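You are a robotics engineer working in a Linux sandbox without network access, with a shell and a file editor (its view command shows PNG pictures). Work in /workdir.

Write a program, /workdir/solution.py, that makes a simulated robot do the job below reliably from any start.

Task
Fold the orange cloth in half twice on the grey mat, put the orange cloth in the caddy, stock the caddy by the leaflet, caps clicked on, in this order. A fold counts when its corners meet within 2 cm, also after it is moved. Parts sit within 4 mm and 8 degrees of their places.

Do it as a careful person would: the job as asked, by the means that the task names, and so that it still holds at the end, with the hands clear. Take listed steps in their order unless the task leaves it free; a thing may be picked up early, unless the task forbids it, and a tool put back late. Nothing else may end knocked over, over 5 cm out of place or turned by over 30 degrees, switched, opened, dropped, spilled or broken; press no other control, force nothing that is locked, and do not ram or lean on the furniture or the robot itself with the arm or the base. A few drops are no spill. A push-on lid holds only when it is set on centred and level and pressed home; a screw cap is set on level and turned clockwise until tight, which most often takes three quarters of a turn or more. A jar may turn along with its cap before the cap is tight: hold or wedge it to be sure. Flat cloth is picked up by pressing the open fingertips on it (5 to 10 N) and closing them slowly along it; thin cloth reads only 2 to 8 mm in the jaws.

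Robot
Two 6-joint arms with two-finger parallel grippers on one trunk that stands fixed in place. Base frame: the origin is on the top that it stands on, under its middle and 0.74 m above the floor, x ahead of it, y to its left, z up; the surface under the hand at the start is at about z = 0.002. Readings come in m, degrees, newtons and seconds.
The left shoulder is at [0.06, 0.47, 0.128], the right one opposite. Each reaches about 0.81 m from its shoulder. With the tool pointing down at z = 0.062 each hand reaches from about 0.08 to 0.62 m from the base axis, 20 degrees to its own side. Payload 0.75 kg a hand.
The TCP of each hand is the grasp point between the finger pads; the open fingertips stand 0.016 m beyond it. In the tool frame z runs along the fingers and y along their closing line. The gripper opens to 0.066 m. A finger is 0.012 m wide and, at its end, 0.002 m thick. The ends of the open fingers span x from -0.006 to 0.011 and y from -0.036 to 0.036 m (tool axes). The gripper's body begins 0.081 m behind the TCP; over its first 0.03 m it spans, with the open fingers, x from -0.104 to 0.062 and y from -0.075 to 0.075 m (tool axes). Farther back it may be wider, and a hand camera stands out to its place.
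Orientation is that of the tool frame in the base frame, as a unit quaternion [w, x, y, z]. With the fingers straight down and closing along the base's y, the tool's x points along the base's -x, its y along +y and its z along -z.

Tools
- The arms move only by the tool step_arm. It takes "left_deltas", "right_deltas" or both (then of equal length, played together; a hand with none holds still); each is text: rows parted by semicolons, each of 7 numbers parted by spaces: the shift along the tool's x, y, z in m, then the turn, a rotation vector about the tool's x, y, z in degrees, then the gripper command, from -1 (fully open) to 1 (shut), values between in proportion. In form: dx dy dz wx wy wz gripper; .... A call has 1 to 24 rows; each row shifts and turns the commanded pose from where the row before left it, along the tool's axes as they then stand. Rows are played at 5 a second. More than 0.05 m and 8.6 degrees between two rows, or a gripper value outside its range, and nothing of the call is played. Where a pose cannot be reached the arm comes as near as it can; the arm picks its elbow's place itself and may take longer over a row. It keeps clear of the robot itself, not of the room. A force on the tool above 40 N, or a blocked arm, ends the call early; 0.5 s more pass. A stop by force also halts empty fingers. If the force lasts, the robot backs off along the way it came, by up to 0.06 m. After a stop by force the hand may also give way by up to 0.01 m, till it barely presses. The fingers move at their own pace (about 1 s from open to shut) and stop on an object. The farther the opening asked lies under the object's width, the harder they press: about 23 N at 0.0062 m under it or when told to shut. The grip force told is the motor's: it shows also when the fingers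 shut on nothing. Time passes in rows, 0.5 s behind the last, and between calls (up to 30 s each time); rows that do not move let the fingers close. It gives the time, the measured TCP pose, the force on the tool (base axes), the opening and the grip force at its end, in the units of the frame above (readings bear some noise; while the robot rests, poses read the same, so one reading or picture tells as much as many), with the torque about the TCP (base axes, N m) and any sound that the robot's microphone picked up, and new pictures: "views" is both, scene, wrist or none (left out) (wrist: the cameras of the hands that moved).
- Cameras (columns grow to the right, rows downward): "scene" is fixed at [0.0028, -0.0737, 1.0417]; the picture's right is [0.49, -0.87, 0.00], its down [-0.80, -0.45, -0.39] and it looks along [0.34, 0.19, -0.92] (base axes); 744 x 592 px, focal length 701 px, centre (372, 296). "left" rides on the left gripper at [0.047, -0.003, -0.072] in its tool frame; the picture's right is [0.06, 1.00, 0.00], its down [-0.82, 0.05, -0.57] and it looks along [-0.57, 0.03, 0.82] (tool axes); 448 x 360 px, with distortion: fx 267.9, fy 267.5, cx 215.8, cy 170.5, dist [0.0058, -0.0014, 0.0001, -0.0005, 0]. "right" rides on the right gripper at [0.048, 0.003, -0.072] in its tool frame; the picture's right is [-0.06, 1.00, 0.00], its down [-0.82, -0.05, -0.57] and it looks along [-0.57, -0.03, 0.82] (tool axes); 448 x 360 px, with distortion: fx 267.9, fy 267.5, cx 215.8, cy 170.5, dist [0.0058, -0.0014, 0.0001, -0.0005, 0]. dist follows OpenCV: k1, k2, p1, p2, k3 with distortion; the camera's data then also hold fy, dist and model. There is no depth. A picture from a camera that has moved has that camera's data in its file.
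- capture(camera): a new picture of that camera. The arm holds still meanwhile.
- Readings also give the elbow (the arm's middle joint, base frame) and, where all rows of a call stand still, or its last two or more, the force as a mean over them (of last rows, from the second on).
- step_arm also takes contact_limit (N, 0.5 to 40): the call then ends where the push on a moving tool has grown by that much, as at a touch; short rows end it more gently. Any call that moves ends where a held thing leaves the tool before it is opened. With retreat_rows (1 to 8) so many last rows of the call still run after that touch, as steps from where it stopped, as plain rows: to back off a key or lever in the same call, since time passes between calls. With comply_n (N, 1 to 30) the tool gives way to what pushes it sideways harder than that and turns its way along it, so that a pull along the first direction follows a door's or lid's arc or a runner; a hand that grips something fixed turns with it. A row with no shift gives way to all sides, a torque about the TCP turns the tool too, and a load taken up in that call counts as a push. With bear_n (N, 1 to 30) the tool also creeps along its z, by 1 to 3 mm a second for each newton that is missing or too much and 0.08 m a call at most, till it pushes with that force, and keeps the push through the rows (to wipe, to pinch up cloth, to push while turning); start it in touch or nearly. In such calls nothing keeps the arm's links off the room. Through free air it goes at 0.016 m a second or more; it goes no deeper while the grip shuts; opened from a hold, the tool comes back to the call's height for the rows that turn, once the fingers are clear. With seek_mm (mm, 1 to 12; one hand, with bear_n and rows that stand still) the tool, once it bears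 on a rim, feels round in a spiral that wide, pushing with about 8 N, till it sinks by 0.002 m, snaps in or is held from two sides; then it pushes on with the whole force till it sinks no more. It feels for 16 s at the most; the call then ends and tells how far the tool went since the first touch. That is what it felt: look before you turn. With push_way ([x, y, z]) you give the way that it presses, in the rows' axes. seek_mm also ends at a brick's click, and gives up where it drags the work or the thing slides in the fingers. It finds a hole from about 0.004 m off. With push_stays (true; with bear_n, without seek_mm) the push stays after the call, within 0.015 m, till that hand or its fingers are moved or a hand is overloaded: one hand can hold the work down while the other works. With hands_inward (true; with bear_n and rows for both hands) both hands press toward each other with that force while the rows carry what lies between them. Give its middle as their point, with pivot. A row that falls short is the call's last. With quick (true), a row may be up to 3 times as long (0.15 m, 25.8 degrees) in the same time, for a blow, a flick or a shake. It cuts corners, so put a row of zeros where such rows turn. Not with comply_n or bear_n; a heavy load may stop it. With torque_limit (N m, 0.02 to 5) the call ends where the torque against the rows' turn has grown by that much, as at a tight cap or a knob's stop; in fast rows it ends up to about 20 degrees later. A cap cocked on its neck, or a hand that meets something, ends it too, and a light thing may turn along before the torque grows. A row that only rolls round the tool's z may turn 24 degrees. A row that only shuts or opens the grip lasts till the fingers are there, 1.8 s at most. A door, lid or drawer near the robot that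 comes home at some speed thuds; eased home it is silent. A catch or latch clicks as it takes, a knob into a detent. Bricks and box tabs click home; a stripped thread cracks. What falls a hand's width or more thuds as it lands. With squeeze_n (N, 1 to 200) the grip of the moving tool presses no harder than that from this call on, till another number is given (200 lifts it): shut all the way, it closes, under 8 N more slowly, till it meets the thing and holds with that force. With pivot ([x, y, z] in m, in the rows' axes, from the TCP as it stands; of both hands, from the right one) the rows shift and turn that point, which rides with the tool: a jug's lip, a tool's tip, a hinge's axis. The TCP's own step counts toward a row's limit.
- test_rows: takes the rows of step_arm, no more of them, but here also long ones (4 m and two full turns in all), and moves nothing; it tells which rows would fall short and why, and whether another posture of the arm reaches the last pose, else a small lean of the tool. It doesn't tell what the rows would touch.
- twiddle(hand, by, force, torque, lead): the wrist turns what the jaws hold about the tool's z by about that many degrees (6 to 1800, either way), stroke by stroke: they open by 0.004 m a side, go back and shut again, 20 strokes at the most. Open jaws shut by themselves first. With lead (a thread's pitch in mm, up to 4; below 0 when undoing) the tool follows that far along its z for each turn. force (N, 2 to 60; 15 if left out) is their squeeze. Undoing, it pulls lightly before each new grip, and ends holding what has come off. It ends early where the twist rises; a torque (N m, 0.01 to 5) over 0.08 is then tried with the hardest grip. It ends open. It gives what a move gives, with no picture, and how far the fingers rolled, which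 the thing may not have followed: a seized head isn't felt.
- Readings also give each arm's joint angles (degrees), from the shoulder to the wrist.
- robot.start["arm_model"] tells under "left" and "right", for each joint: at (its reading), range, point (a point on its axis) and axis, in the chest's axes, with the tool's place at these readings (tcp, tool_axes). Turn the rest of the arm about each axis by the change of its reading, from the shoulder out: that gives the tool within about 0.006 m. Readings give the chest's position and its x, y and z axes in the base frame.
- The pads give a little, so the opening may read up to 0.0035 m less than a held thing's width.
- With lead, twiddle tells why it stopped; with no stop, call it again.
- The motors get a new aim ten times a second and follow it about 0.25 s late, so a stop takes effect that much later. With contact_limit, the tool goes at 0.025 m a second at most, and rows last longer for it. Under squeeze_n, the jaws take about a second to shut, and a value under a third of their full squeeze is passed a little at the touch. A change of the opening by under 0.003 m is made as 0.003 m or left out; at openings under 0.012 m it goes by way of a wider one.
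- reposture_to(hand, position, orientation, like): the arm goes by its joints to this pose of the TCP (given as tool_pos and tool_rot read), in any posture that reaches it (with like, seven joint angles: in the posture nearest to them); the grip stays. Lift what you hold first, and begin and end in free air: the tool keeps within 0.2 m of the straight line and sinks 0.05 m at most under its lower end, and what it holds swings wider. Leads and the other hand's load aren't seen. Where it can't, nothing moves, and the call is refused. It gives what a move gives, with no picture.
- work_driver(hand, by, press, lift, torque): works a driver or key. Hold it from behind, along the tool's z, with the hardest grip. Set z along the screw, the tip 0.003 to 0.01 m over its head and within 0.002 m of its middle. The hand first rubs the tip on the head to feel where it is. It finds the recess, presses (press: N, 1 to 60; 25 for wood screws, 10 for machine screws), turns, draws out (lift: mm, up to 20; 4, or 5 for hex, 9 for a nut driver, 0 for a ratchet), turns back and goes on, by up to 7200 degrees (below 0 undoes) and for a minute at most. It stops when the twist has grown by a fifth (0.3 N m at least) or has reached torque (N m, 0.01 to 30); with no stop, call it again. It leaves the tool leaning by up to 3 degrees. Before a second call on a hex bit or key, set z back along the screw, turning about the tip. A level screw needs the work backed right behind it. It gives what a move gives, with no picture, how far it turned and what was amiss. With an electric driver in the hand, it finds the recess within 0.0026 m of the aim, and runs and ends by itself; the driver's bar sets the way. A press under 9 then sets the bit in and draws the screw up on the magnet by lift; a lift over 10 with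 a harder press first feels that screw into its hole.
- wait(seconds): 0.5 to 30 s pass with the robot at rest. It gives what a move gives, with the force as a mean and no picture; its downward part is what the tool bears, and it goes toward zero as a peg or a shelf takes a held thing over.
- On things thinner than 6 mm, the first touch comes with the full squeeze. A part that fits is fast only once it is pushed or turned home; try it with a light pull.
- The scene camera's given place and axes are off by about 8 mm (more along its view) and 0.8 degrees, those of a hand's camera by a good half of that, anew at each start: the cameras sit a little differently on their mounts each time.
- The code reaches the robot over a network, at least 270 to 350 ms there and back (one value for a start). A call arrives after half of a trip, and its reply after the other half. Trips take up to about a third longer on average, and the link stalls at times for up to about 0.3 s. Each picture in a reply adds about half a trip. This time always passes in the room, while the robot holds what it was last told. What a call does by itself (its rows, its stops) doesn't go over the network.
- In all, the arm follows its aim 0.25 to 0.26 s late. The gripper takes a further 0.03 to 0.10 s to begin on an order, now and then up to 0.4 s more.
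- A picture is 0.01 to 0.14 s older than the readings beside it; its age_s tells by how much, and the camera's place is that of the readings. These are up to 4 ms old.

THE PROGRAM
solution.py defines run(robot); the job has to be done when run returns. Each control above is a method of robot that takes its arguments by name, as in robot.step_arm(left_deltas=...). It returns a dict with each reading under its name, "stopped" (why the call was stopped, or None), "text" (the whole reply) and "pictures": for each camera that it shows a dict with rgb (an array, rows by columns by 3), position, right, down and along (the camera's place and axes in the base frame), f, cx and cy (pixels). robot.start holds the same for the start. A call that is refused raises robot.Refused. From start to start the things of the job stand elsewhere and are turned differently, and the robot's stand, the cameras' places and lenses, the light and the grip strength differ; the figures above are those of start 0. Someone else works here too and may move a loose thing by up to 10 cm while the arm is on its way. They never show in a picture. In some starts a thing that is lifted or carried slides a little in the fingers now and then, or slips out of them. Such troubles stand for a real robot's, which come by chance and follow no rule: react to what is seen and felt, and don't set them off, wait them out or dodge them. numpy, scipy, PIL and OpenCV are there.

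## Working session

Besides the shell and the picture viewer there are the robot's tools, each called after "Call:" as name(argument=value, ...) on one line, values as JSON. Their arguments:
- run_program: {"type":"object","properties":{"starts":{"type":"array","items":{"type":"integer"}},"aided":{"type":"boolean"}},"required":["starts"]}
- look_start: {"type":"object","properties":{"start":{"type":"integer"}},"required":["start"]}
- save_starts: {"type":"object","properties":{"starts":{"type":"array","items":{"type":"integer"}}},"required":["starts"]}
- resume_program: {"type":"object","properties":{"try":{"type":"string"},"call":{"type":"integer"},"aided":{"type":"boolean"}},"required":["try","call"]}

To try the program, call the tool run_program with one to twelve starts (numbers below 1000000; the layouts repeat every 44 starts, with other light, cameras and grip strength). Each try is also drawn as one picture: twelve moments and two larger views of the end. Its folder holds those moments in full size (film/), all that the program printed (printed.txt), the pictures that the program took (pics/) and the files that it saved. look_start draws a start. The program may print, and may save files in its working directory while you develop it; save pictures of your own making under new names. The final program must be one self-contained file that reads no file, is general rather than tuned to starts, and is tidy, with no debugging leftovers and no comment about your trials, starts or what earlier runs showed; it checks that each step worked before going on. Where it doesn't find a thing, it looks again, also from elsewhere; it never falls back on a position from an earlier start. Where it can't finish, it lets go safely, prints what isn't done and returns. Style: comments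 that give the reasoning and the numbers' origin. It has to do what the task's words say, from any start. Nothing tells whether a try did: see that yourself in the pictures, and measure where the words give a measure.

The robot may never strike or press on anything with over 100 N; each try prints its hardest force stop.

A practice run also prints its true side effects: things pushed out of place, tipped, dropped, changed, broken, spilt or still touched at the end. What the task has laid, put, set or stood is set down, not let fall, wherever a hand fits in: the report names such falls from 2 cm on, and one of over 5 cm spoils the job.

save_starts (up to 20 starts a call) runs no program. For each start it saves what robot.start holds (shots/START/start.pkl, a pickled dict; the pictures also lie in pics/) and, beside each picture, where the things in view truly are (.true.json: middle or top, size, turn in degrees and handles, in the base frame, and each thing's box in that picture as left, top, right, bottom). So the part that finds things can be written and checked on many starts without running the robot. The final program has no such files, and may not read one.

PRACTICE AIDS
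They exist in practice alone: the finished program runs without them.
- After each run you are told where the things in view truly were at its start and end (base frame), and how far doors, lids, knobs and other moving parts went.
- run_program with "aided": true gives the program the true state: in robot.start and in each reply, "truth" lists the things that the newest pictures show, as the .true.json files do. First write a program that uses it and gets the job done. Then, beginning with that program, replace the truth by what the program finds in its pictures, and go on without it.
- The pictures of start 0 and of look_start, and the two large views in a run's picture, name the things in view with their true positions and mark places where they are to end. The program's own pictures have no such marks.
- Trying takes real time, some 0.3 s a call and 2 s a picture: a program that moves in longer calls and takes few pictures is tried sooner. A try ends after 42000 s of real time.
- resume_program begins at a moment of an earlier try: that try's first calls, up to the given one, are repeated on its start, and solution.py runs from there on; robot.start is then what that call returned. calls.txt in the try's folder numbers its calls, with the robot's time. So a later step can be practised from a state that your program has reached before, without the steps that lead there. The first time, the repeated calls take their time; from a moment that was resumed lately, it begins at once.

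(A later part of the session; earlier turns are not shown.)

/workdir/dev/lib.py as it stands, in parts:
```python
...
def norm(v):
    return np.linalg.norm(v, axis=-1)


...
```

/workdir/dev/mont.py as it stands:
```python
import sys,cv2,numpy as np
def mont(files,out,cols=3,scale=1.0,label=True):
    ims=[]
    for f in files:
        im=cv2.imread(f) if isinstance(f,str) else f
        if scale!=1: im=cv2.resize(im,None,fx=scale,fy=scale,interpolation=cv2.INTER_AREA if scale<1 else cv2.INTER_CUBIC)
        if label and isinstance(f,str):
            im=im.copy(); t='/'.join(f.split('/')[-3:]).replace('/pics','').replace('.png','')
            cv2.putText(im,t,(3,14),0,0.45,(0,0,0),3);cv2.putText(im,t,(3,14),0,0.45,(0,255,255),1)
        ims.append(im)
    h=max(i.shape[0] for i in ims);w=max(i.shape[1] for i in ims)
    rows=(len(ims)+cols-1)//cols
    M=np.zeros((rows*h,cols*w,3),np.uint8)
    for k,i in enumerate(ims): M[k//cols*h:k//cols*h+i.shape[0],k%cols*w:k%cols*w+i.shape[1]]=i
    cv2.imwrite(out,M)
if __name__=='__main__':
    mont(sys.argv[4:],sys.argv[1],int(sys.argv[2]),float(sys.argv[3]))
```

Call:
run_program(starts=[32,33,34,35,36,37,38,39,40,41])

```text
start 32: the program ran to its end; ended at 2800 s after 1064 calls; force stops 0; side effects: none; picture: runs/185_start32/film.png
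truly, at the start (base frame, m): orange cloth middle [0.441, -0.127, 0.02], its own corners [[0.327, -0.12, 0.007], [0.404, -0.16, 0.003], [0.539, -0.203, 0.004], [0.462, -0.003, 0.004]], 34% lying open; grey mat top [0.375, -0.145, 0.002], turned -90.0 degrees; caddy top [0.419, 0.137, 0.006], turned -169.0 degrees; white spray bottle middle [0.332, 0.438, 0.048], turned 117.0 degrees; red air blower middle [0.125, 0.137, 0.059], turned -59.0 degrees; yellow swab tube middle [0.178, 0.363, 0.039], turned -121.0 degrees; green putty pot middle [0.115, 0.003, 0.022], turned 111.0 degrees; blue bottle cap middle [0.492, 0.383, 0.015], turned -62.0 degrees; black tube cap middle [0.249, 0.382, 0.009], turned -50.0 degrees; green pot lid middle [0.252, 0.194, 0.008], turned 166.0 degrees; teal cleaning caddy middle [0.413, 0.168, 0.018], turned -169.0 degrees; leaflet middle [0.644, 0.285, 0.133], turned -90.0 degrees
truly, at the end (base frame, m): orange cloth middle [0.408, 0.155, 0.01], its own corners [[0.365, 0.074, 0.007], [0.374, 0.083, 0.014], [0.364, 0.073, 0.013], [0.363, 0.073, 0.009]], 26% lying open; grey mat top [0.375, -0.145, 0.002], turned -90.0 degrees; caddy top [0.418, 0.138, 0.006], turned -169.0 degrees; white spray bottle middle [0.462, 0.275, 0.052], turned 85.0 degrees; red air blower middle [0.413, 0.263, 0.063], turned 13.0 degrees; yellow swab tube middle [0.366, 0.256, 0.043], turned -76.0 degrees; green putty pot middle [0.324, 0.247, 0.026], turned -4.0 degrees; blue bottle cap middle [0.462, 0.275, 0.091], turned -43.0 degrees; black tube cap middle [0.366, 0.256, 0.081], turned -21.0 degrees; green pot lid middle [0.324, 0.247, 0.048], turned -167.0 degrees; red data lead middle [0.233, -0.453, 0.002]; yellow data lead middle [0.33, -0.453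, 0.002]; red data plug middle [0.257, -0.545, 0.004], turned 90.0 degrees; yellow data plug middle [0.306, -0.545, 0.004], turned 90.0 degrees; yellow data plug middle [0.354, -0.545, 0.004], turned 90.0 degrees; blue data lead middle [0.427, -0.453, 0.002]

start 33: the program ran to its end; ended at 1017 s after 407 calls; force stops 0; side effects: none; picture: runs/185_start33/film.png
truly, at the start (base frame, m): orange cloth middle [0.423, -0.124, 0.019], its own corners [[0.315, -0.112, 0.003], [0.374, -0.168, 0.003], [0.51, -0.21, 0.004], [0.496, 0.0, 0.004]], 41% lying open; caddy top [0.446, 0.25, 0.004], turned -90.0 degrees; white spray bottle middle [0.229, 0.172, 0.048], turned -164.0 degrees; red air blower middle [0.202, 0.439, 0.059], turned -178.0 degrees; yellow swab tube middle [0.119, 0.083, 0.039], turned 36.0 degrees; green putty pot middle [0.187, 0.25, 0.022], turned 145.0 degrees; blue bottle cap middle [0.436, 0.535, 0.015], turned -80.0 degrees; black tube cap middle [0.211, 0.33, 0.009], turned -41.0 degrees; green pot lid middle [0.383, 0.452, 0.008], turned -81.0 degrees; blue data plug middle [0.403, -0.495, 0.004], turned 90.0 degrees; yellow data plug middle [0.354, -0.495, 0.004], turned 90.0 degrees; blue data plug middle [0.451, -0.495, 0.004], turned 90.0 degrees; blue data lead middle [0.427, -0.403, 0.002]; teal cleaning caddy middle [0.415, 0.25, 0.017], turned -90.0 degrees; yellow data lead middle [0.33, -0.403, 0.002]; red data lead middle [0.233, -0.403, 0.002]
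truly, at the end (base frame, m): orange cloth middle [0.449, 0.273, 0.008], its own corners [[0.392, 0.198, 0.011], [0.396, 0.197, 0.012], [0.394, 0.201, 0.005], [0.39, 0.202, 0.011]], 26% lying open; grey mat top [0.375, -0.095, 0.002], turned -90.0 degrees; caddy top [0.446, 0.251, 0.004], turned -90.0 degrees; white spray bottle middle [0.322, 0.32, 0.052], turned -130.0 degrees; red air blower middle [0.32, 0.271, 0.063], turned 147.0 degrees; yellow swab tube middle [0.32, 0.221, 0.043], turned -139.0 degrees; green putty pot middle [0.321, 0.181, 0.026], turned 147.0 degrees; blue bottle cap middle [0.322, 0.32, 0.091], turned -119.0 degrees; black tube cap middle [0.32, 0.221, 0.081], turned -39.0 degrees; green pot lid middle [0.321, 0.181, 0.048], turned -155.0 degrees; red data plug middle [0.257, -0.495, 0.004], turned 90.0 degrees; yellow data plug middle [0.306, -0.495, 0.004], turned 90.0 degrees; red data lead middle [0.233, -0.403, 0.002]; yellow data lead middle [0.33, -0.403, 0.002]; yellow data plug middle [0.354, -0.495, 0.004], turned 90.0 degrees; teal cleaning caddy middle [0.415, 0.251, 0.017], turned -90.0 degrees

start 34: the program ran to its end; ended at 1069 s after 426 calls; force stops 0; side effects: none; picture: runs/185_start34/film.png
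truly, at the start (base frame, m): orange cloth middle [0.446, -0.198, 0.021], its own corners [[0.336, -0.189, 0.012], [0.408, -0.218, 0.003], [0.551, -0.254, 0.003], [0.492, -0.093, 0.013]], 29% lying open; grey mat top [0.375, -0.145, 0.002], turned -90.0 degrees; caddy top [0.446, 0.2, 0.004], turned -90.0 degrees; white spray bottle middle [0.109, 0.064, 0.048], turned 138.0 degrees; red air blower middle [0.505, 0.344, 0.059], turned 17.0 degrees; yellow swab tube middle [0.099, 0.128, 0.039], turned -109.0 degrees; green putty pot middle [0.178, 0.313, 0.022], turned 70.0 degrees; blue bottle cap middle [0.465, 0.407, 0.015], turned -154.0 degrees; black tube cap middle [0.41, 0.396, 0.009], turned 90.0 degrees; green pot lid middle [0.246, 0.211, 0.008], turned 51.0 degrees; teal cleaning caddy middle [0.415, 0.2, 0.017], turned -90.0 degrees; leaflet middle [0.644, 0.285, 0.133], turned -90.0 degrees
truly, at the end (base frame, m): orange cloth middle [0.448, 0.222, 0.008], its own corners [[0.395, 0.147, 0.005], [0.392, 0.149, 0.005], [0.389, 0.15, 0.015], [0.396, 0.152, 0.018]], 26% lying open; grey mat top [0.375, -0.145, 0.002], turned -90.0 degrees; caddy top [0.445, 0.201, 0.004], turned -90.0 degrees; white spray bottle middle [0.319, 0.272, 0.052], turned 37.0 degrees; red air blower middle [0.32, 0.22, 0.063], turned 29.0 degrees; yellow swab tube middle [0.32, 0.173, 0.043], turned 63.0 degrees; green putty pot middle [0.321, 0.129, 0.026], turned 60.0 degrees; blue bottle cap middle [0.319, 0.272, 0.091], turned 94.0 degrees; black tube cap middle [0.32, 0.173, 0.081], turned 14.0 degrees; green pot lid middle [0.321, 0.129, 0.048], turned 121.0 degrees; red data lead middle [0.233, -0.453, 0.002]; yellow data lead middle [0.33, -0.453, 0.002]; red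 data plug middle [0.257, -0.545, 0.004], turned 90.0 degrees; yellow data plug middle [0.306, -0.545, 0.004], turned 90.0 degrees; red data plug middle [0.209, -0.545, 0.004], turned 90.0 degrees; yellow data plug middle [0.354, -0.545, 0.004], turned 90.0 degrees

start 35: the program ran to its end; ended at 910 s after 386 calls; force stops 0; side effects: none; picture: runs/185_start35/film.png
truly, at the start (base frame, m): orange cloth middle [0.43, -0.171, 0.021], its own corners [[0.319, -0.168, 0.009], [0.385, -0.209, 0.003], [0.524, -0.246, 0.007], [0.48, -0.056, 0.004]], 33% lying open; grey mat top [0.375, -0.145, 0.002], turned -90.0 degrees; caddy top [0.446, 0.2, 0.004], turned -90.0 degrees; white spray bottle middle [0.312, 0.349, 0.048], turned -177.0 degrees; red air blower middle [0.233, 0.215, 0.059], turned 56.0 degrees; yellow swab tube middle [0.069, 0.178, 0.039], turned 64.0 degrees; green putty pot middle [0.163, 0.309, 0.022], turned -138.0 degrees; blue bottle cap middle [0.396, 0.36, 0.015], turned 75.0 degrees; black tube cap middle [0.32, 0.403, 0.009], turned -176.0 degrees; green pot lid middle [0.249, 0.378, 0.008], turned -57.0 degrees; teal cleaning caddy middle [0.415, 0.2, 0.017], turned -90.0 degrees; leaflet middle [0.644, 0.285, 0.133], turned -90.0 degrees
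truly, at the end (base frame, m): orange cloth middle [0.438, 0.225, 0.008], its own corners [[0.372, 0.158, 0.009], [0.382, 0.155, 0.01], [0.372, 0.157, 0.005], [0.372, 0.16, 0.008]], 26% lying open; grey mat top [0.375, -0.145, 0.002], turned -90.0 degrees; caddy top [0.445, 0.201, 0.004], turned -90.0 degrees; white spray bottle middle [0.32, 0.271, 0.052], turned 170.0 degrees; red air blower middle [0.319, 0.219, 0.063], turned 87.0 degrees; yellow swab tube middle [0.32, 0.173, 0.043], turned -116.0 degrees; green putty pot middle [0.32, 0.131, 0.026], turned -142.0 degrees; blue bottle cap middle [0.32, 0.271, 0.091], turned 35.0 degrees; black tube cap middle [0.32, 0.173, 0.081], turned 117.0 degrees; green pot lid middle [0.32, 0.131, 0.048], turned -113.0 degrees; red data lead middle [0.233, -0.453, 0.002]; yellow data lead middle [0.33, -0.453, 0.002]; red data plug middle [0.257, -0.545, 0.004], turned 90.0 degrees; yellow data plug middle [0.306, -0.545, 0.004], turned 90.0 degrees; red data plug middle [0.209, -0.545, 0.004], turned 90.0 degrees; yellow data plug middle [0.354, -0.545, 0.004], turned 90.0 degrees

start 36: the program ran to its end; ended at 871 s after 357 calls; force stops 0; side effects: none; picture: runs/185_start36/film.png
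truly, at the start (base frame, m): orange cloth middle [0.405, -0.069, 0.018], its own corners [[0.295, -0.092, 0.003], [0.369, -0.11, 0.005], [0.481, -0.152, 0.004], [0.432, 0.074, 0.004]], 42% lying open; grey mat top [0.375, -0.095, 0.002], turned -90.0 degrees; caddy top [0.446, 0.25, 0.004], turned -90.0 degrees; white spray bottle middle [0.323, 0.429, 0.048], turned 17.0 degrees; red air blower middle [0.458, 0.466, 0.059], turned 12.0 degrees; yellow swab tube middle [0.118, 0.095, 0.039], turned -67.0 degrees; green putty pot middle [0.246, 0.29, 0.022], turned 116.0 degrees; blue bottle cap middle [0.422, 0.404, 0.015], turned -94.0 degrees; black tube cap middle [0.269, 0.458, 0.009], turned -130.0 degrees; green pot lid middle [0.028, 0.191, 0.008], turned 49.0 degrees; teal cleaning caddy middle [0.415, 0.25, 0.017], turned -90.0 degrees; leaflet middle [0.644, 0.335, 0.133], turned -90.0 degrees
truly, at the end (base frame, m): orange cloth middle [0.449, 0.272, 0.008], its own corners [[0.391, 0.197, 0.011], [0.398, 0.195, 0.013], [0.392, 0.197, 0.006], [0.392, 0.2, 0.007]], 25% lying open; grey mat top [0.375, -0.095, 0.002], turned -90.0 degrees; caddy top [0.446, 0.249, 0.004], turned -90.0 degrees; white spray bottle middle [0.32, 0.318, 0.052], turned -5.0 degrees; red air blower middle [0.32, 0.267, 0.063], turned -37.0 degrees; yellow swab tube middle [0.322, 0.219, 0.043], turned 100.0 degrees; green putty pot middle [0.321, 0.179, 0.026], turned 39.0 degrees; blue bottle cap middle [0.32, 0.318, 0.091], turned -41.0 degrees; black tube cap middle [0.322, 0.219, 0.081], turned 141.0 degrees; green pot lid middle [0.321, 0.179, 0.048], turned 61.0 degrees; red data plug middle [0.257, -0.495, 0.004], turned 90.0 degrees; yellow data plug middle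 [0.306, -0.495, 0.004], turned 90.0 degrees; red data lead middle [0.233, -0.403, 0.002]; yellow data lead middle [0.33, -0.403, 0.002]; red data plug middle [0.209, -0.495, 0.004], turned 90.0 degrees; yellow data plug middle [0.354, -0.495, 0.004], turned 90.0 degrees

start 37: the program ran to its end; ended at 914 s after 375 calls; force stops 0; side effects: none; picture: runs/185_start37/film.png
truly, at the start (base frame, m): orange cloth middle [0.451, -0.199, 0.019], its own corners [[0.338, -0.173, 0.007], [0.405, -0.22, 0.003], [0.543, -0.277, 0.003], [0.507, -0.086, 0.004]], 35% lying open; grey mat top [0.375, -0.145, 0.002], turned -90.0 degrees; caddy top [0.446, 0.2, 0.004], turned -90.0 degrees; white spray bottle middle [0.41, 0.445, 0.048], turned 71.0 degrees; red air blower middle [0.296, 0.472, 0.059], turned -153.0 degrees; yellow swab tube middle [0.221, 0.131, 0.039], turned 7.0 degrees; green putty pot middle [0.074, 0.111, 0.022], turned 17.0 degrees; blue bottle cap middle [0.5, 0.39, 0.015], turned -14.0 degrees; black tube cap middle [0.383, 0.346, 0.009], turned -22.0 degrees; green pot lid middle [0.243, 0.236, 0.008], turned 113.0 degrees; teal cleaning caddy middle [0.415, 0.2, 0.017], turned -90.0 degrees; leaflet middle [0.644, 0.285, 0.133], turned -90.0 degrees
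truly, at the end (base frame, m): orange cloth middle [0.446, 0.213, 0.01], its own corners [[0.398, 0.14, 0.005], [0.39, 0.137, 0.013], [0.392, 0.137, 0.011], [0.398, 0.14, 0.007]], 25% lying open; grey mat top [0.375, -0.145, 0.002], turned -90.0 degrees; caddy top [0.446, 0.2, 0.004], turned -90.0 degrees; white spray bottle middle [0.321, 0.27, 0.052], turned 39.0 degrees; red air blower middle [0.32, 0.22, 0.063], turned 153.0 degrees; yellow swab tube middle [0.321, 0.171, 0.043], turned 164.0 degrees; green putty pot middle [0.321, 0.129, 0.026], turned -58.0 degrees; blue bottle cap middle [0.321, 0.27, 0.091], turned 1.0 degrees; black tube cap middle [0.321, 0.171, 0.081], turned -18.0 degrees; green pot lid middle [0.321, 0.129, 0.048], turned -178.0 degrees; red data lead middle [0.233, -0.453, 0.002]; yellow data lead middle [0.33, -0.453, 0.002]; yellow data plug middle [0.306, -0.545, 0.004], turned 90.0 degrees; yellow data plug middle [0.354, -0.545, 0.004], turned 90.0 degrees; blue data lead middle [0.427, -0.453, 0.002]; blue data plug middle [0.403, -0.545, 0.004], turned 90.0 degrees

start 38: the program ran to its end; ended at 944 s after 387 calls; force stops 0; side effects: none; picture: runs/185_start38/film.png
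truly, at the start (base frame, m): orange cloth middle [0.439, -0.185, 0.02], its own corners [[0.341, -0.128, 0.014], [0.371, -0.209, 0.003], [0.457, -0.299, 0.004], [0.557, -0.109, 0.003]], 34% lying open; grey mat top [0.375, -0.145, 0.002], turned -90.0 degrees; caddy top [0.446, 0.2, 0.004], turned -90.0 degrees; white spray bottle middle [0.157, 0.037, 0.048], turned -82.0 degrees; red air blower middle [0.161, 0.375, 0.059], turned 129.0 degrees; yellow swab tube middle [0.204, 0.274, 0.039], turned -115.0 degrees; green putty pot middle [0.157, 0.125, 0.022], turned 84.0 degrees; blue bottle cap middle [0.262, 0.434, 0.015], turned -37.0 degrees; black tube cap middle [0.231, 0.48, 0.009], turned 6.0 degrees; green pot lid middle [0.067, 0.262, 0.008], turned -161.0 degrees; blue data lead middle [0.427, -0.453, 0.002]; blue data plug middle [0.403, -0.545, 0.004], turned 90.0 degrees; yellow data lead middle [0.33, -0.453, 0.002]; yellow data plug middle [0.354, -0.545, 0.004], turned 90.0 degrees; blue data plug middle [0.451, -0.545, 0.004], turned 90.0 degrees; yellow data plug middle [0.306, -0.545, 0.004], turned 90.0 degrees
truly, at the end (base frame, m): orange cloth middle [0.438, 0.222, 0.009], its own corners [[0.373, 0.163, 0.005], [0.377, 0.16, 0.005], [0.369, 0.153, 0.007], [0.381, 0.148, 0.011]], 27% lying open; grey mat top [0.375, -0.145, 0.002], turned -90.0 degrees; caddy top [0.445, 0.201, 0.004], turned -90.0 degrees; white spray bottle middle [0.319, 0.272, 0.052], turned -43.0 degrees; red air blower middle [0.319, 0.22, 0.063], turned 117.0 degrees; yellow swab tube middle [0.321, 0.173, 0.043], turned 29.0 degrees; green putty pot middle [0.32, 0.129, 0.026], turned 99.0 degrees; blue bottle cap middle [0.319, 0.272, 0.091], turned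 -64.0 degrees; black tube cap middle [0.321, 0.173, 0.081], turned -67.0 degrees; green pot lid middle [0.32, 0.129, 0.048], turned -152.0 degrees; red data lead middle [0.233, -0.453, 0.002]; yellow data lead middle [0.33, -0.453, 0.002]; red data plug middle [0.257, -0.545, 0.004], turned 90.0 degrees; yellow data plug middle [0.306, -0.545, 0.004], turned 90.0 degrees; yellow data plug middle [0.354, -0.545, 0.004], turned 90.0 degrees; blue data lead middle [0.427, -0.453, 0.002]

start 39: the program ran to its end; ended at 884 s after 374 calls; force stops 0; side effects: none; picture: runs/185_start39/film.png
truly, at the start (base frame, m): orange cloth middle [0.42, -0.087, 0.018], its own corners [[0.312, -0.113, 0.003], [0.391, -0.133, 0.003], [0.517, -0.141, 0.003], [0.428, 0.05, 0.004]], 37% lying open; grey mat top [0.375, -0.145, 0.002], turned -90.0 degrees; caddy top [0.446, 0.2, 0.004], turned -90.0 degrees; white spray bottle middle [0.142, 0.337, 0.048], turned -103.0 degrees; red air blower middle [0.3, 0.45, 0.059], turned 4.0 degrees; yellow swab tube middle [0.253, 0.315, 0.039], turned -3.0 degrees; green putty pot middle [0.067, 0.078, 0.022], turned 27.0 degrees; blue bottle cap middle [0.393, 0.47, 0.015], turned 115.0 degrees; black tube cap middle [0.445, 0.367, 0.009], turned 97.0 degrees; green pot lid middle [0.234, 0.432, 0.008], turned -98.0 degrees; blue data lead middle [0.427, -0.453, 0.002]; blue data plug middle [0.403, -0.545, 0.004], turned 90.0 degrees; yellow data lead middle [0.33, -0.453, 0.002]; yellow data plug middle [0.354, -0.545, 0.004], turned 90.0 degrees; blue data plug middle [0.451, -0.545, 0.004], turned 90.0 degrees; teal cleaning caddy middle [0.415, 0.2, 0.017], turned -90.0 degrees
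truly, at the end (base frame, m): orange cloth middle [0.444, 0.222, 0.008], its own corners [[0.385, 0.148, 0.013], [0.391, 0.145, 0.012], [0.382, 0.156, 0.005], [0.38, 0.158, 0.007]], 26% lying open; grey mat top [0.375, -0.145, 0.002], turned -90.0 degrees; caddy top [0.446, 0.2, 0.004], turned -90.0 degrees; white spray bottle middle [0.32, 0.269, 0.052], turned -82.0 degrees; red air blower middle [0.321, 0.218, 0.063], turned -45.0 degrees; yellow swab tube middle [0.322, 0.17, 0.043], turned 108.0 degrees; green putty pot middle [0.323, 0.129, 0.026], turned -42.0 degrees; blue bottle cap middle [0.32, 0.269, 0.091], turned 108.0 degrees; black tube cap middle [0.322, 0.17, 0.081], turned 25.0 degrees; green pot lid middle [0.323, 0.129, 0.048], turned -163.0 degrees; red data lead middle [0.233, -0.453, 0.002]; yellow data lead middle [0.33, -0.453, 0.002]; red data plug middle [0.257, -0.545, 0.004], turned 90.0 degrees; yellow data plug middle [0.306, -0.545, 0.004], turned 90.0 degrees; yellow data plug middle [0.354, -0.545, 0.004], turned 90.0 degrees; blue data lead middle [0.427, -0.453, 0.002]

start 40: the program ran to its end; ended at 3031 s after 963 calls; force stops 0; side effects: none; picture: runs/185_start40/film.png
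truly, at the start (base frame, m): orange cloth middle [0.434, -0.197, 0.021], its own corners [[0.322, -0.183, 0.006], [0.396, -0.224, 0.003], [0.557, -0.248, 0.007], [0.463, -0.088, 0.004]], 31% lying open; grey mat top [0.375, -0.145, 0.002], turned -90.0 degrees; caddy top [0.375, 0.072, 0.006], turned -180.0 degrees; white spray bottle middle [0.37, 0.411, 0.048], turned 93.0 degrees; red air blower middle [0.213, 0.291, 0.059], turned -146.0 degrees; yellow swab tube middle [0.109, 0.344, 0.039], turned -3.0 degrees; green putty pot middle [0.208, 0.2, 0.022], turned -5.0 degrees; blue bottle cap middle [0.326, 0.271, 0.015], turned -135.0 degrees; black tube cap middle [0.389, 0.326, 0.009], turned 73.0 degrees; green pot lid middle [0.456, 0.316, 0.008], turned 174.0 degrees; teal cleaning caddy middle [0.375, 0.103, 0.019], turned -180.0 degrees; leaflet middle [0.636, 0.328, 0.133], turned -91.0 degrees
truly, at the end (base frame, m): orange cloth middle [0.357, -0.2, 0.005], its own corners [[0.498, -0.074, 0.007], [0.477, -0.336, 0.018], [0.209, -0.327, 0.004], [0.268, -0.1, 0.016]], 95% lying open; grey mat top [0.375, -0.145, 0.002], turned -90.0 degrees; caddy top [0.375, 0.072, 0.006], turned -180.0 degrees; white spray bottle middle [0.37, 0.411, 0.048], turned 93.0 degrees; red air blower middle [0.213, 0.291, 0.059], turned -146.0 degrees; yellow swab tube middle [0.109, 0.344, 0.039], turned -3.0 degrees; green putty pot middle [0.208, 0.2, 0.022], turned -5.0 degrees; blue bottle cap middle [0.326, 0.271, 0.015], turned -135.0 degrees; black tube cap middle [0.389, 0.326, 0.009], turned 73.0 degrees; green pot lid middle [0.456, 0.316, 0.008], turned 174.0 degrees; red data lead middle [0.233, -0.453, 0.002]; yellow data lead middle [0.33, -0.453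, 0.002]; red data plug middle [0.257, -0.545, 0.004], turned 90.0 degrees; yellow data plug middle [0.306, -0.545, 0.004], turned 90.0 degrees; red data plug middle [0.209, -0.545, 0.004], turned 90.0 degrees; yellow data plug middle [0.354, -0.545, 0.004], turned 90.0 degrees
Not done: cloth, bottle, blue cap, blower, tube, black cap, pot, lid (the cloth could not be spread).

start 41: the program ran to its end; ended at 2772 s after 1026 calls; force stops 0; side effects: none; picture: runs/185_start41/film.png
truly, at the start (base frame, m): orange cloth middle [0.425, -0.176, 0.018], its own corners [[0.324, -0.195, 0.003], [0.401, -0.223, 0.003], [0.521, -0.25, 0.007], [0.435, -0.038, 0.004]], 39% lying open; grey mat top [0.375, -0.145, 0.002], turned -90.0 degrees; caddy top [0.446, 0.2, 0.004], turned -90.0 degrees; white spray bottle middle [0.096, 0.105, 0.048], turned -155.0 degrees; red air blower middle [0.116, 0.194, 0.059], turned 83.0 degrees; yellow swab tube middle [0.197, 0.102, 0.039], turned 117.0 degrees; green putty pot middle [0.201, 0.165, 0.022], turned -73.0 degrees; blue bottle cap middle [0.456, 0.419, 0.015], turned 74.0 degrees; black tube cap middle [0.261, 0.41, 0.009], turned -11.0 degrees; green pot lid middle [0.309, 0.489, 0.008], turned 161.0 degrees; teal cleaning caddy middle [0.415, 0.2, 0.017], turned -90.0 degrees; leaflet middle [0.644, 0.285, 0.133], turned -90.0 degrees
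truly, at the end (base frame, m): orange cloth middle [0.451, 0.223, 0.009], its own corners [[0.397, 0.152, 0.005], [0.407, 0.151, 0.02], [0.387, 0.149, 0.009], [0.394, 0.154, 0.01]], 26% lying open; grey mat top [0.375, -0.145, 0.002], turned -90.0 degrees; caddy top [0.445, 0.2, 0.004], turned -90.0 degrees; white spray bottle middle [0.32, 0.272, 0.052], turned 131.0 degrees; red air blower middle [0.319, 0.221, 0.063], turned 106.0 degrees; yellow swab tube middle [0.321, 0.172, 0.043], turned -81.0 degrees; green putty pot middle [0.32, 0.13, 0.026], turned -71.0 degrees; blue bottle cap middle [0.32, 0.272, 0.091], turned 41.0 degrees; black tube cap middle [0.321, 0.172, 0.081], turned -83.0 degrees; green pot lid middle [0.32, 0.13, 0.048], turned 74.0 degrees; yellow data lead middle [0.33, -0.453, 0.002]; red data lead middle [0.233, -0.453, 0.002]; yellow data plug middle [0.306, -0.545, 0.004], turned 90.0 degrees; yellow data plug middle [0.354, -0.545, 0.004], turned 90.0 degrees; blue data lead middle [0.427, -0.453, 0.002]; blue data plug middle [0.403, -0.545, 0.004], turned 90.0 degrees
```

```bash
cd /workdir && python - <<'E'
import numpy as np
C={32:[[0.365, 0.074, 0.007], [0.374, 0.083, 0.014], [0.364, 0.073, 0.013], [0.363, 0.073, 0.009]],
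33:[[0.392, 0.198, 0.011], [0.396, 0.197, 0.012], [0.394, 0.201, 0.005], [0.39, 0.202, 0.011]],
34:[[0.395, 0.147, 0.005], [0.392, 0.149, 0.005], [0.389, 0.15, 0.015], [0.396, 0.152, 0.018]],
35:[[0.372, 0.158, 0.009], [0.382, 0.155, 0.01], [0.372, 0.157, 0.005], [0.372, 0.16, 0.008]],
36:[[0.391, 0.197, 0.011], [0.398, 0.195, 0.013], [0.392, 0.197, 0.006], [0.392, 0.2, 0.007]],
37:[[0.398, 0.14, 0.005], [0.39, 0.137, 0.013], [0.392, 0.137, 0.011], [0.398, 0.14, 0.007]],
38:[[0.373, 0.163, 0.005], [0.377, 0.16, 0.005], [0.369, 0.153, 0.007], [0.381, 0.148, 0.011]],
39:[[0.385, 0.148, 0.013], [0.391, 0.145, 0.012], [0.382, 0.156, 0.005], [0.38, 0.158, 0.007]],
41:[[0.397, 0.152, 0.005], [0.407, 0.151, 0.02], [0.387, 0.149, 0.009], [0.394, 0.154, 0.01]]}
for s,c in C.items():
    c=np.array(c)*1e3;D=np.linalg.norm(c[:,None]-c,axis=-1);print(s,D.max().round(1),np.linalg.norm((c[:,None]-c)[...,:2],axis=-1).max().round(1))
E
ls runs/185_start40 runs/185_start40/pics | head -30; ls runs/185_start40/pics | wc -l; cat runs/185_start40/pics/$(ls runs/185_start40/pics | grep json | sed -n 40p)
```

```text
32 15.7 14.9
33 8.3 7.8
34 14.0 7.3
35 11.4 11.2
36 9.8 7.8
37 11.7 8.5
38 18.0 17.0
39 17.7 17.0
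41 22.9 20.1
runs/185_start40:
calls.txt
film
film.png
pics
printed.txt
solution.py

runs/185_start40/pics:
000_left.json
000_left.png
000_right.json
000_right.png
000_scene.json
000_scene.png
002_left.json
002_left.png
002_right.json
002_right.png
003_left.json
003_left.png
003_right.json
003_right.png
005_left.json
005_left.png
005_right.json
005_right.png
006_left.json
006_left.png
006_right.json
844
{"position": [0.2906, -0.1688, 0.332], "right": [0.3882, 0.9215, -0.0121], "down": [0.9003, -0.3765, 0.2183], "along": [0.1966, -0.0956, -0.9758], "f": 267.9, "cx": 215.8, "cy": 170.5, "fy": 267.5, "dist": [0.0058, -0.0014, 0.0001, -0.0005, 0], "model": "radial", "age_s": 0.052}
```

View /workdir/runs/185_start40/film.png

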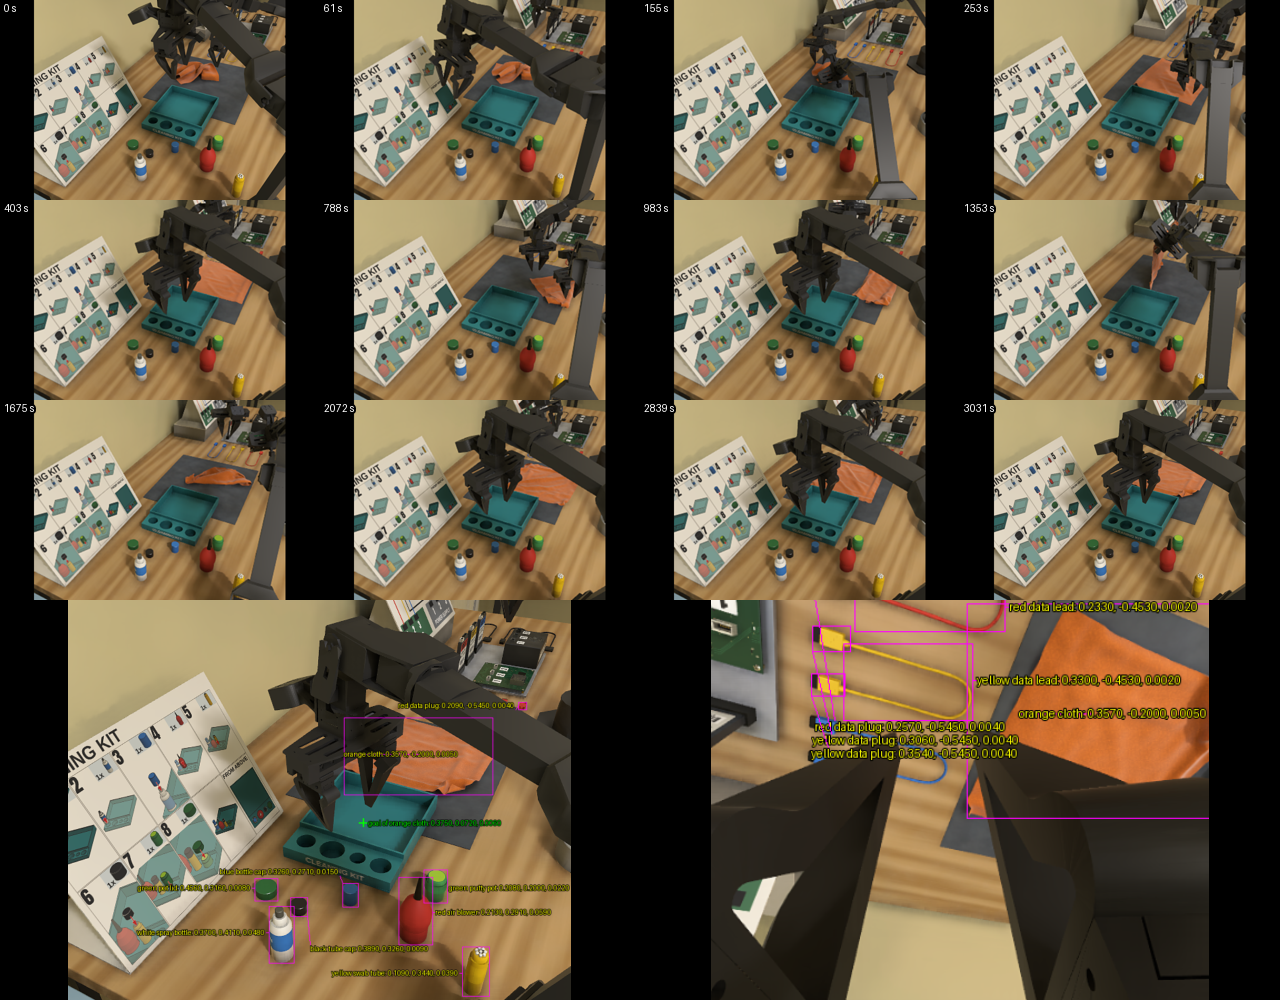

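```bash
cd /workdir && cat dev/pv.py; for s in 40 41 32; do ls runs/185_start$s/pics | grep png | awk -F_ '$1>=24 && $1<=250 && length($1)==3{printf "%s%s ",$1,substr($2,1,1)}'; echo; done; python dev/pv.py 185_start40 all 10 .36 24 215
```

```text
"""pv.py run filter cols scale [from to] : contact sheet of a run's own pictures"""
import sys,glob,json,cv2,numpy as np;sys.path.insert(0,'/workdir/dev')
from mont import mont
d='/workdir/runs/'+sys.argv[1];lo,hi=(int(sys.argv[5]),int(sys.argv[6])) if len(sys.argv)>5 else (29,9999)
P=sorted((int(f.split('/')[-1].split('_')[0]),f.split('_')[-1][:-5],f) for f in glob.glob(d+'/pics/*.json'))
ims=[];last=-9
for n,side,f in P:
    if not lo<=n<=hi or side=='scene':continue
    j=json.load(open(f));z=j['position'][2];im=cv2.imread(f[:-5]+'.png')
    if sys.argv[2]=='cloth':
        if side!='right' or .14<z<.27 or (z<=.14 and (j['position'][0]>.2 or j['along'][0]<.5)):continue
        if z>.27:
            again=n-last<=2;last=n
            if again:continue
    elif sys.argv[2]!='all' and side!=sys.argv[2]:continue
    s=float(sys.argv[4]);im=cv2.resize(im,None,fx=s,fy=s,interpolation=cv2.INTER_AREA);cv2.putText(im,'%d%s'%(n,side[0]),(2,14),0,.5,(0,0,0),3);cv2.putText(im,'%d%s'%(n,side[0]),(2,14),0,.5,(0,255,255),1);ims.append(im)
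mont(ims,'/workdir/dev/v/a.png',int(sys.argv[3]),1,False);print(len(ims))
026l 028l 029l 033l 034l 035l 038l 040l 041l 043l 044l 046l 047l 049l 052l 052r 053r 054r 056l 056r 082l 082r 083r 084r 087l 087r 096l 096r 097r 098r 099l 099r 120l 120r 122r 123r 124l 124r 125r 127r 128l 128r 136l 136r 137r 138r 139l 139r 149l 149r 151r 152r 153l 153r 154r 155r 157l 157r 165l 165r 166r 167r 168l 168r 188l 188r 189r 190r 191l 191r 193r 194r 195l 195r 204l 204r 205r 206r 207l 207r 215l 215r 216r 217r 218l 218r 219r 220r 221l 221r 223r 224r 225l 225r 226r 227r 228l 228r 230r 231r 234r 250l 250r 
026l 027l 029l 030l 032l 034l 035l 038l 038r 040r 041r 043l 043r 064l 064r 066r 067r 070l 070r 079l 079r 080r 082r 120l 120r 121r 122r 123l 123r 144l 144r 145r 146r 150l 186r 202r 210r 219r 221l 221r 222r 224r 225l 225r 226r 227r 229r 246l 246r 247r 248r 249l 249r 
026l 028l 029l 033l 034l 035l 038l 038r 040r 041r 043l 043r 064l 064r 066r 067r 068l 068r 077l 077r 078r 080r 116l 116r 117r 118r 119l 119r 141l 141r 142r 144r 147l 181r 196r 205r 213r 224r 226l 226r 227r 228r 232r 248l 248r 249r 250r 
82
```

View /workdir/dev/v/a.png

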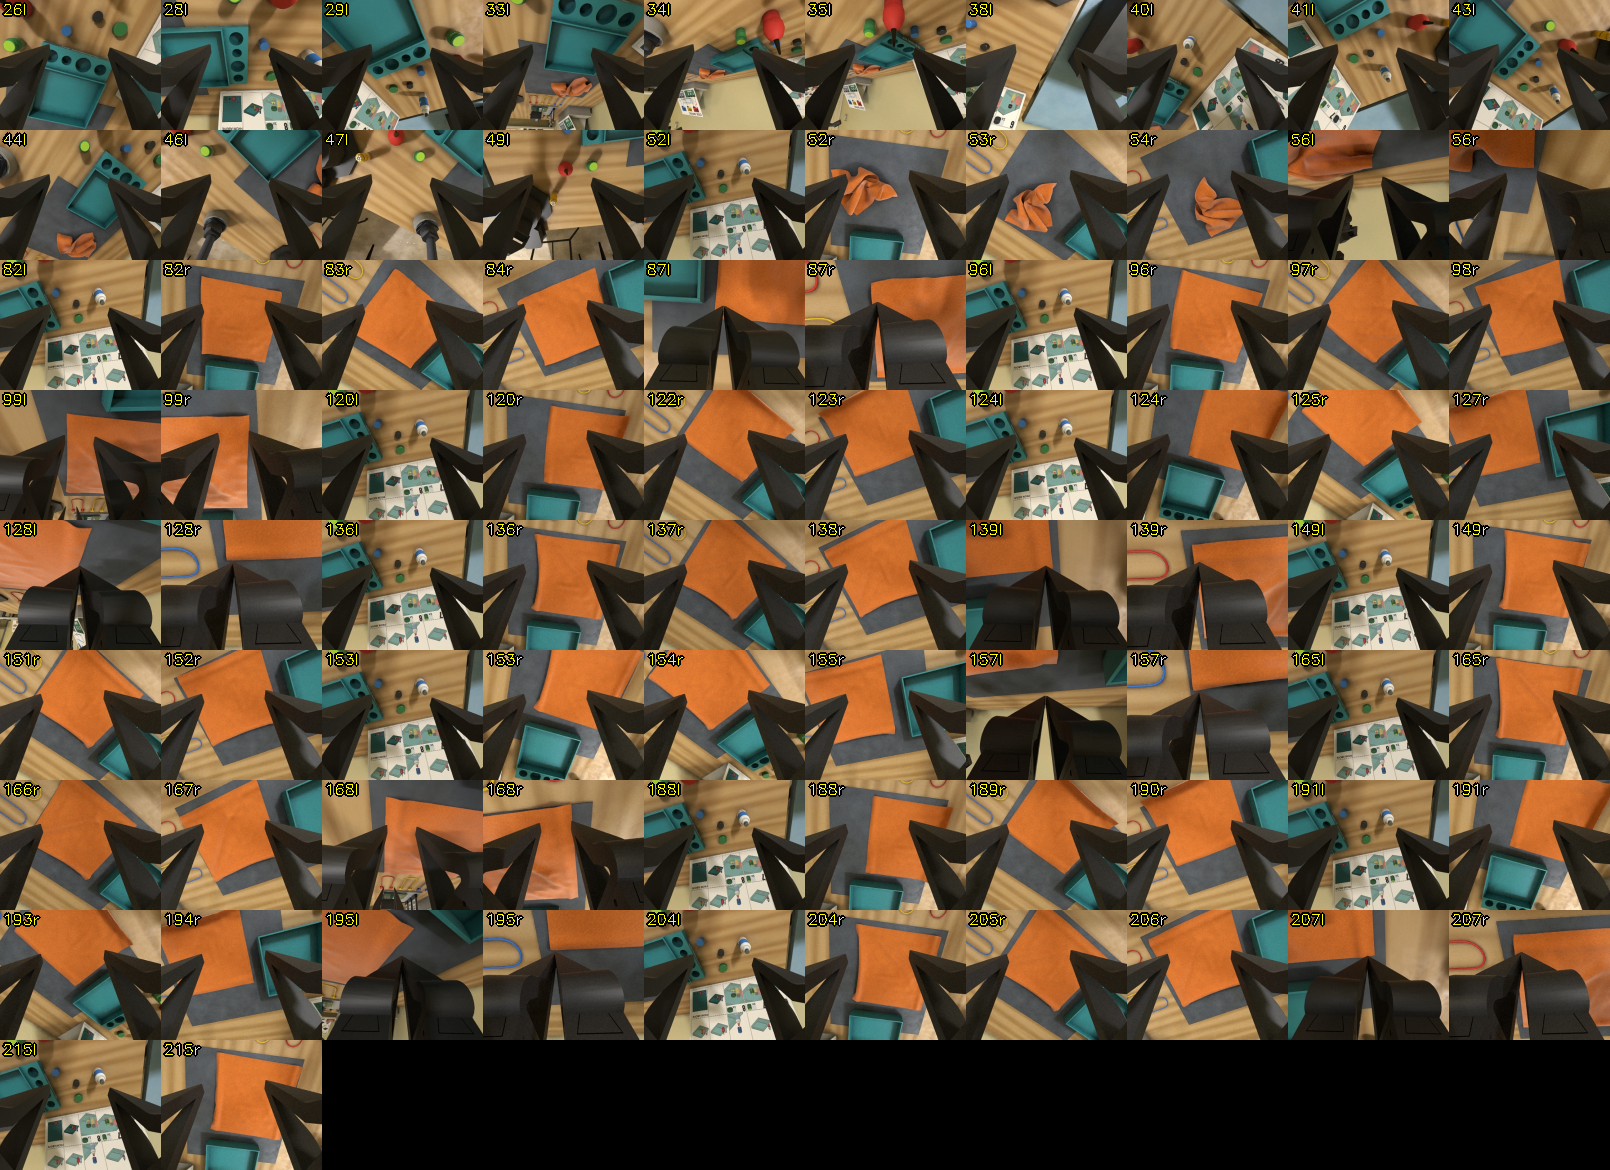

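```bash
cd /workdir && python - <<'E'
import cv2,numpy as np
def row(s,names):
    o=[]
    for n in names:
        im=cv2.imread(f'runs/185_start{s}/pics/{n[:-1]}_{"left" if n[-1]=="l" else "right"}.png');im=cv2.resize(im,None,fx=.72,fy=.72,interpolation=cv2.INTER_AREA);cv2.putText(im,f'{s} {n}',(2,16),0,.6,(0,255,255),2);o.append(im)
    return np.hstack(o)
cv2.imwrite('dev/v/a.png',np.vstack([row(40,'082r 096r 097r 098r 136r'.split()),row(41,'079r 120r 145r 186r 202r'.split()),row(41,'210r 219r 221r 222r 224r'.split()),row(32,'142r 196r 205r 213r 227r'.split())]))
E
```

```text
(no output)
```

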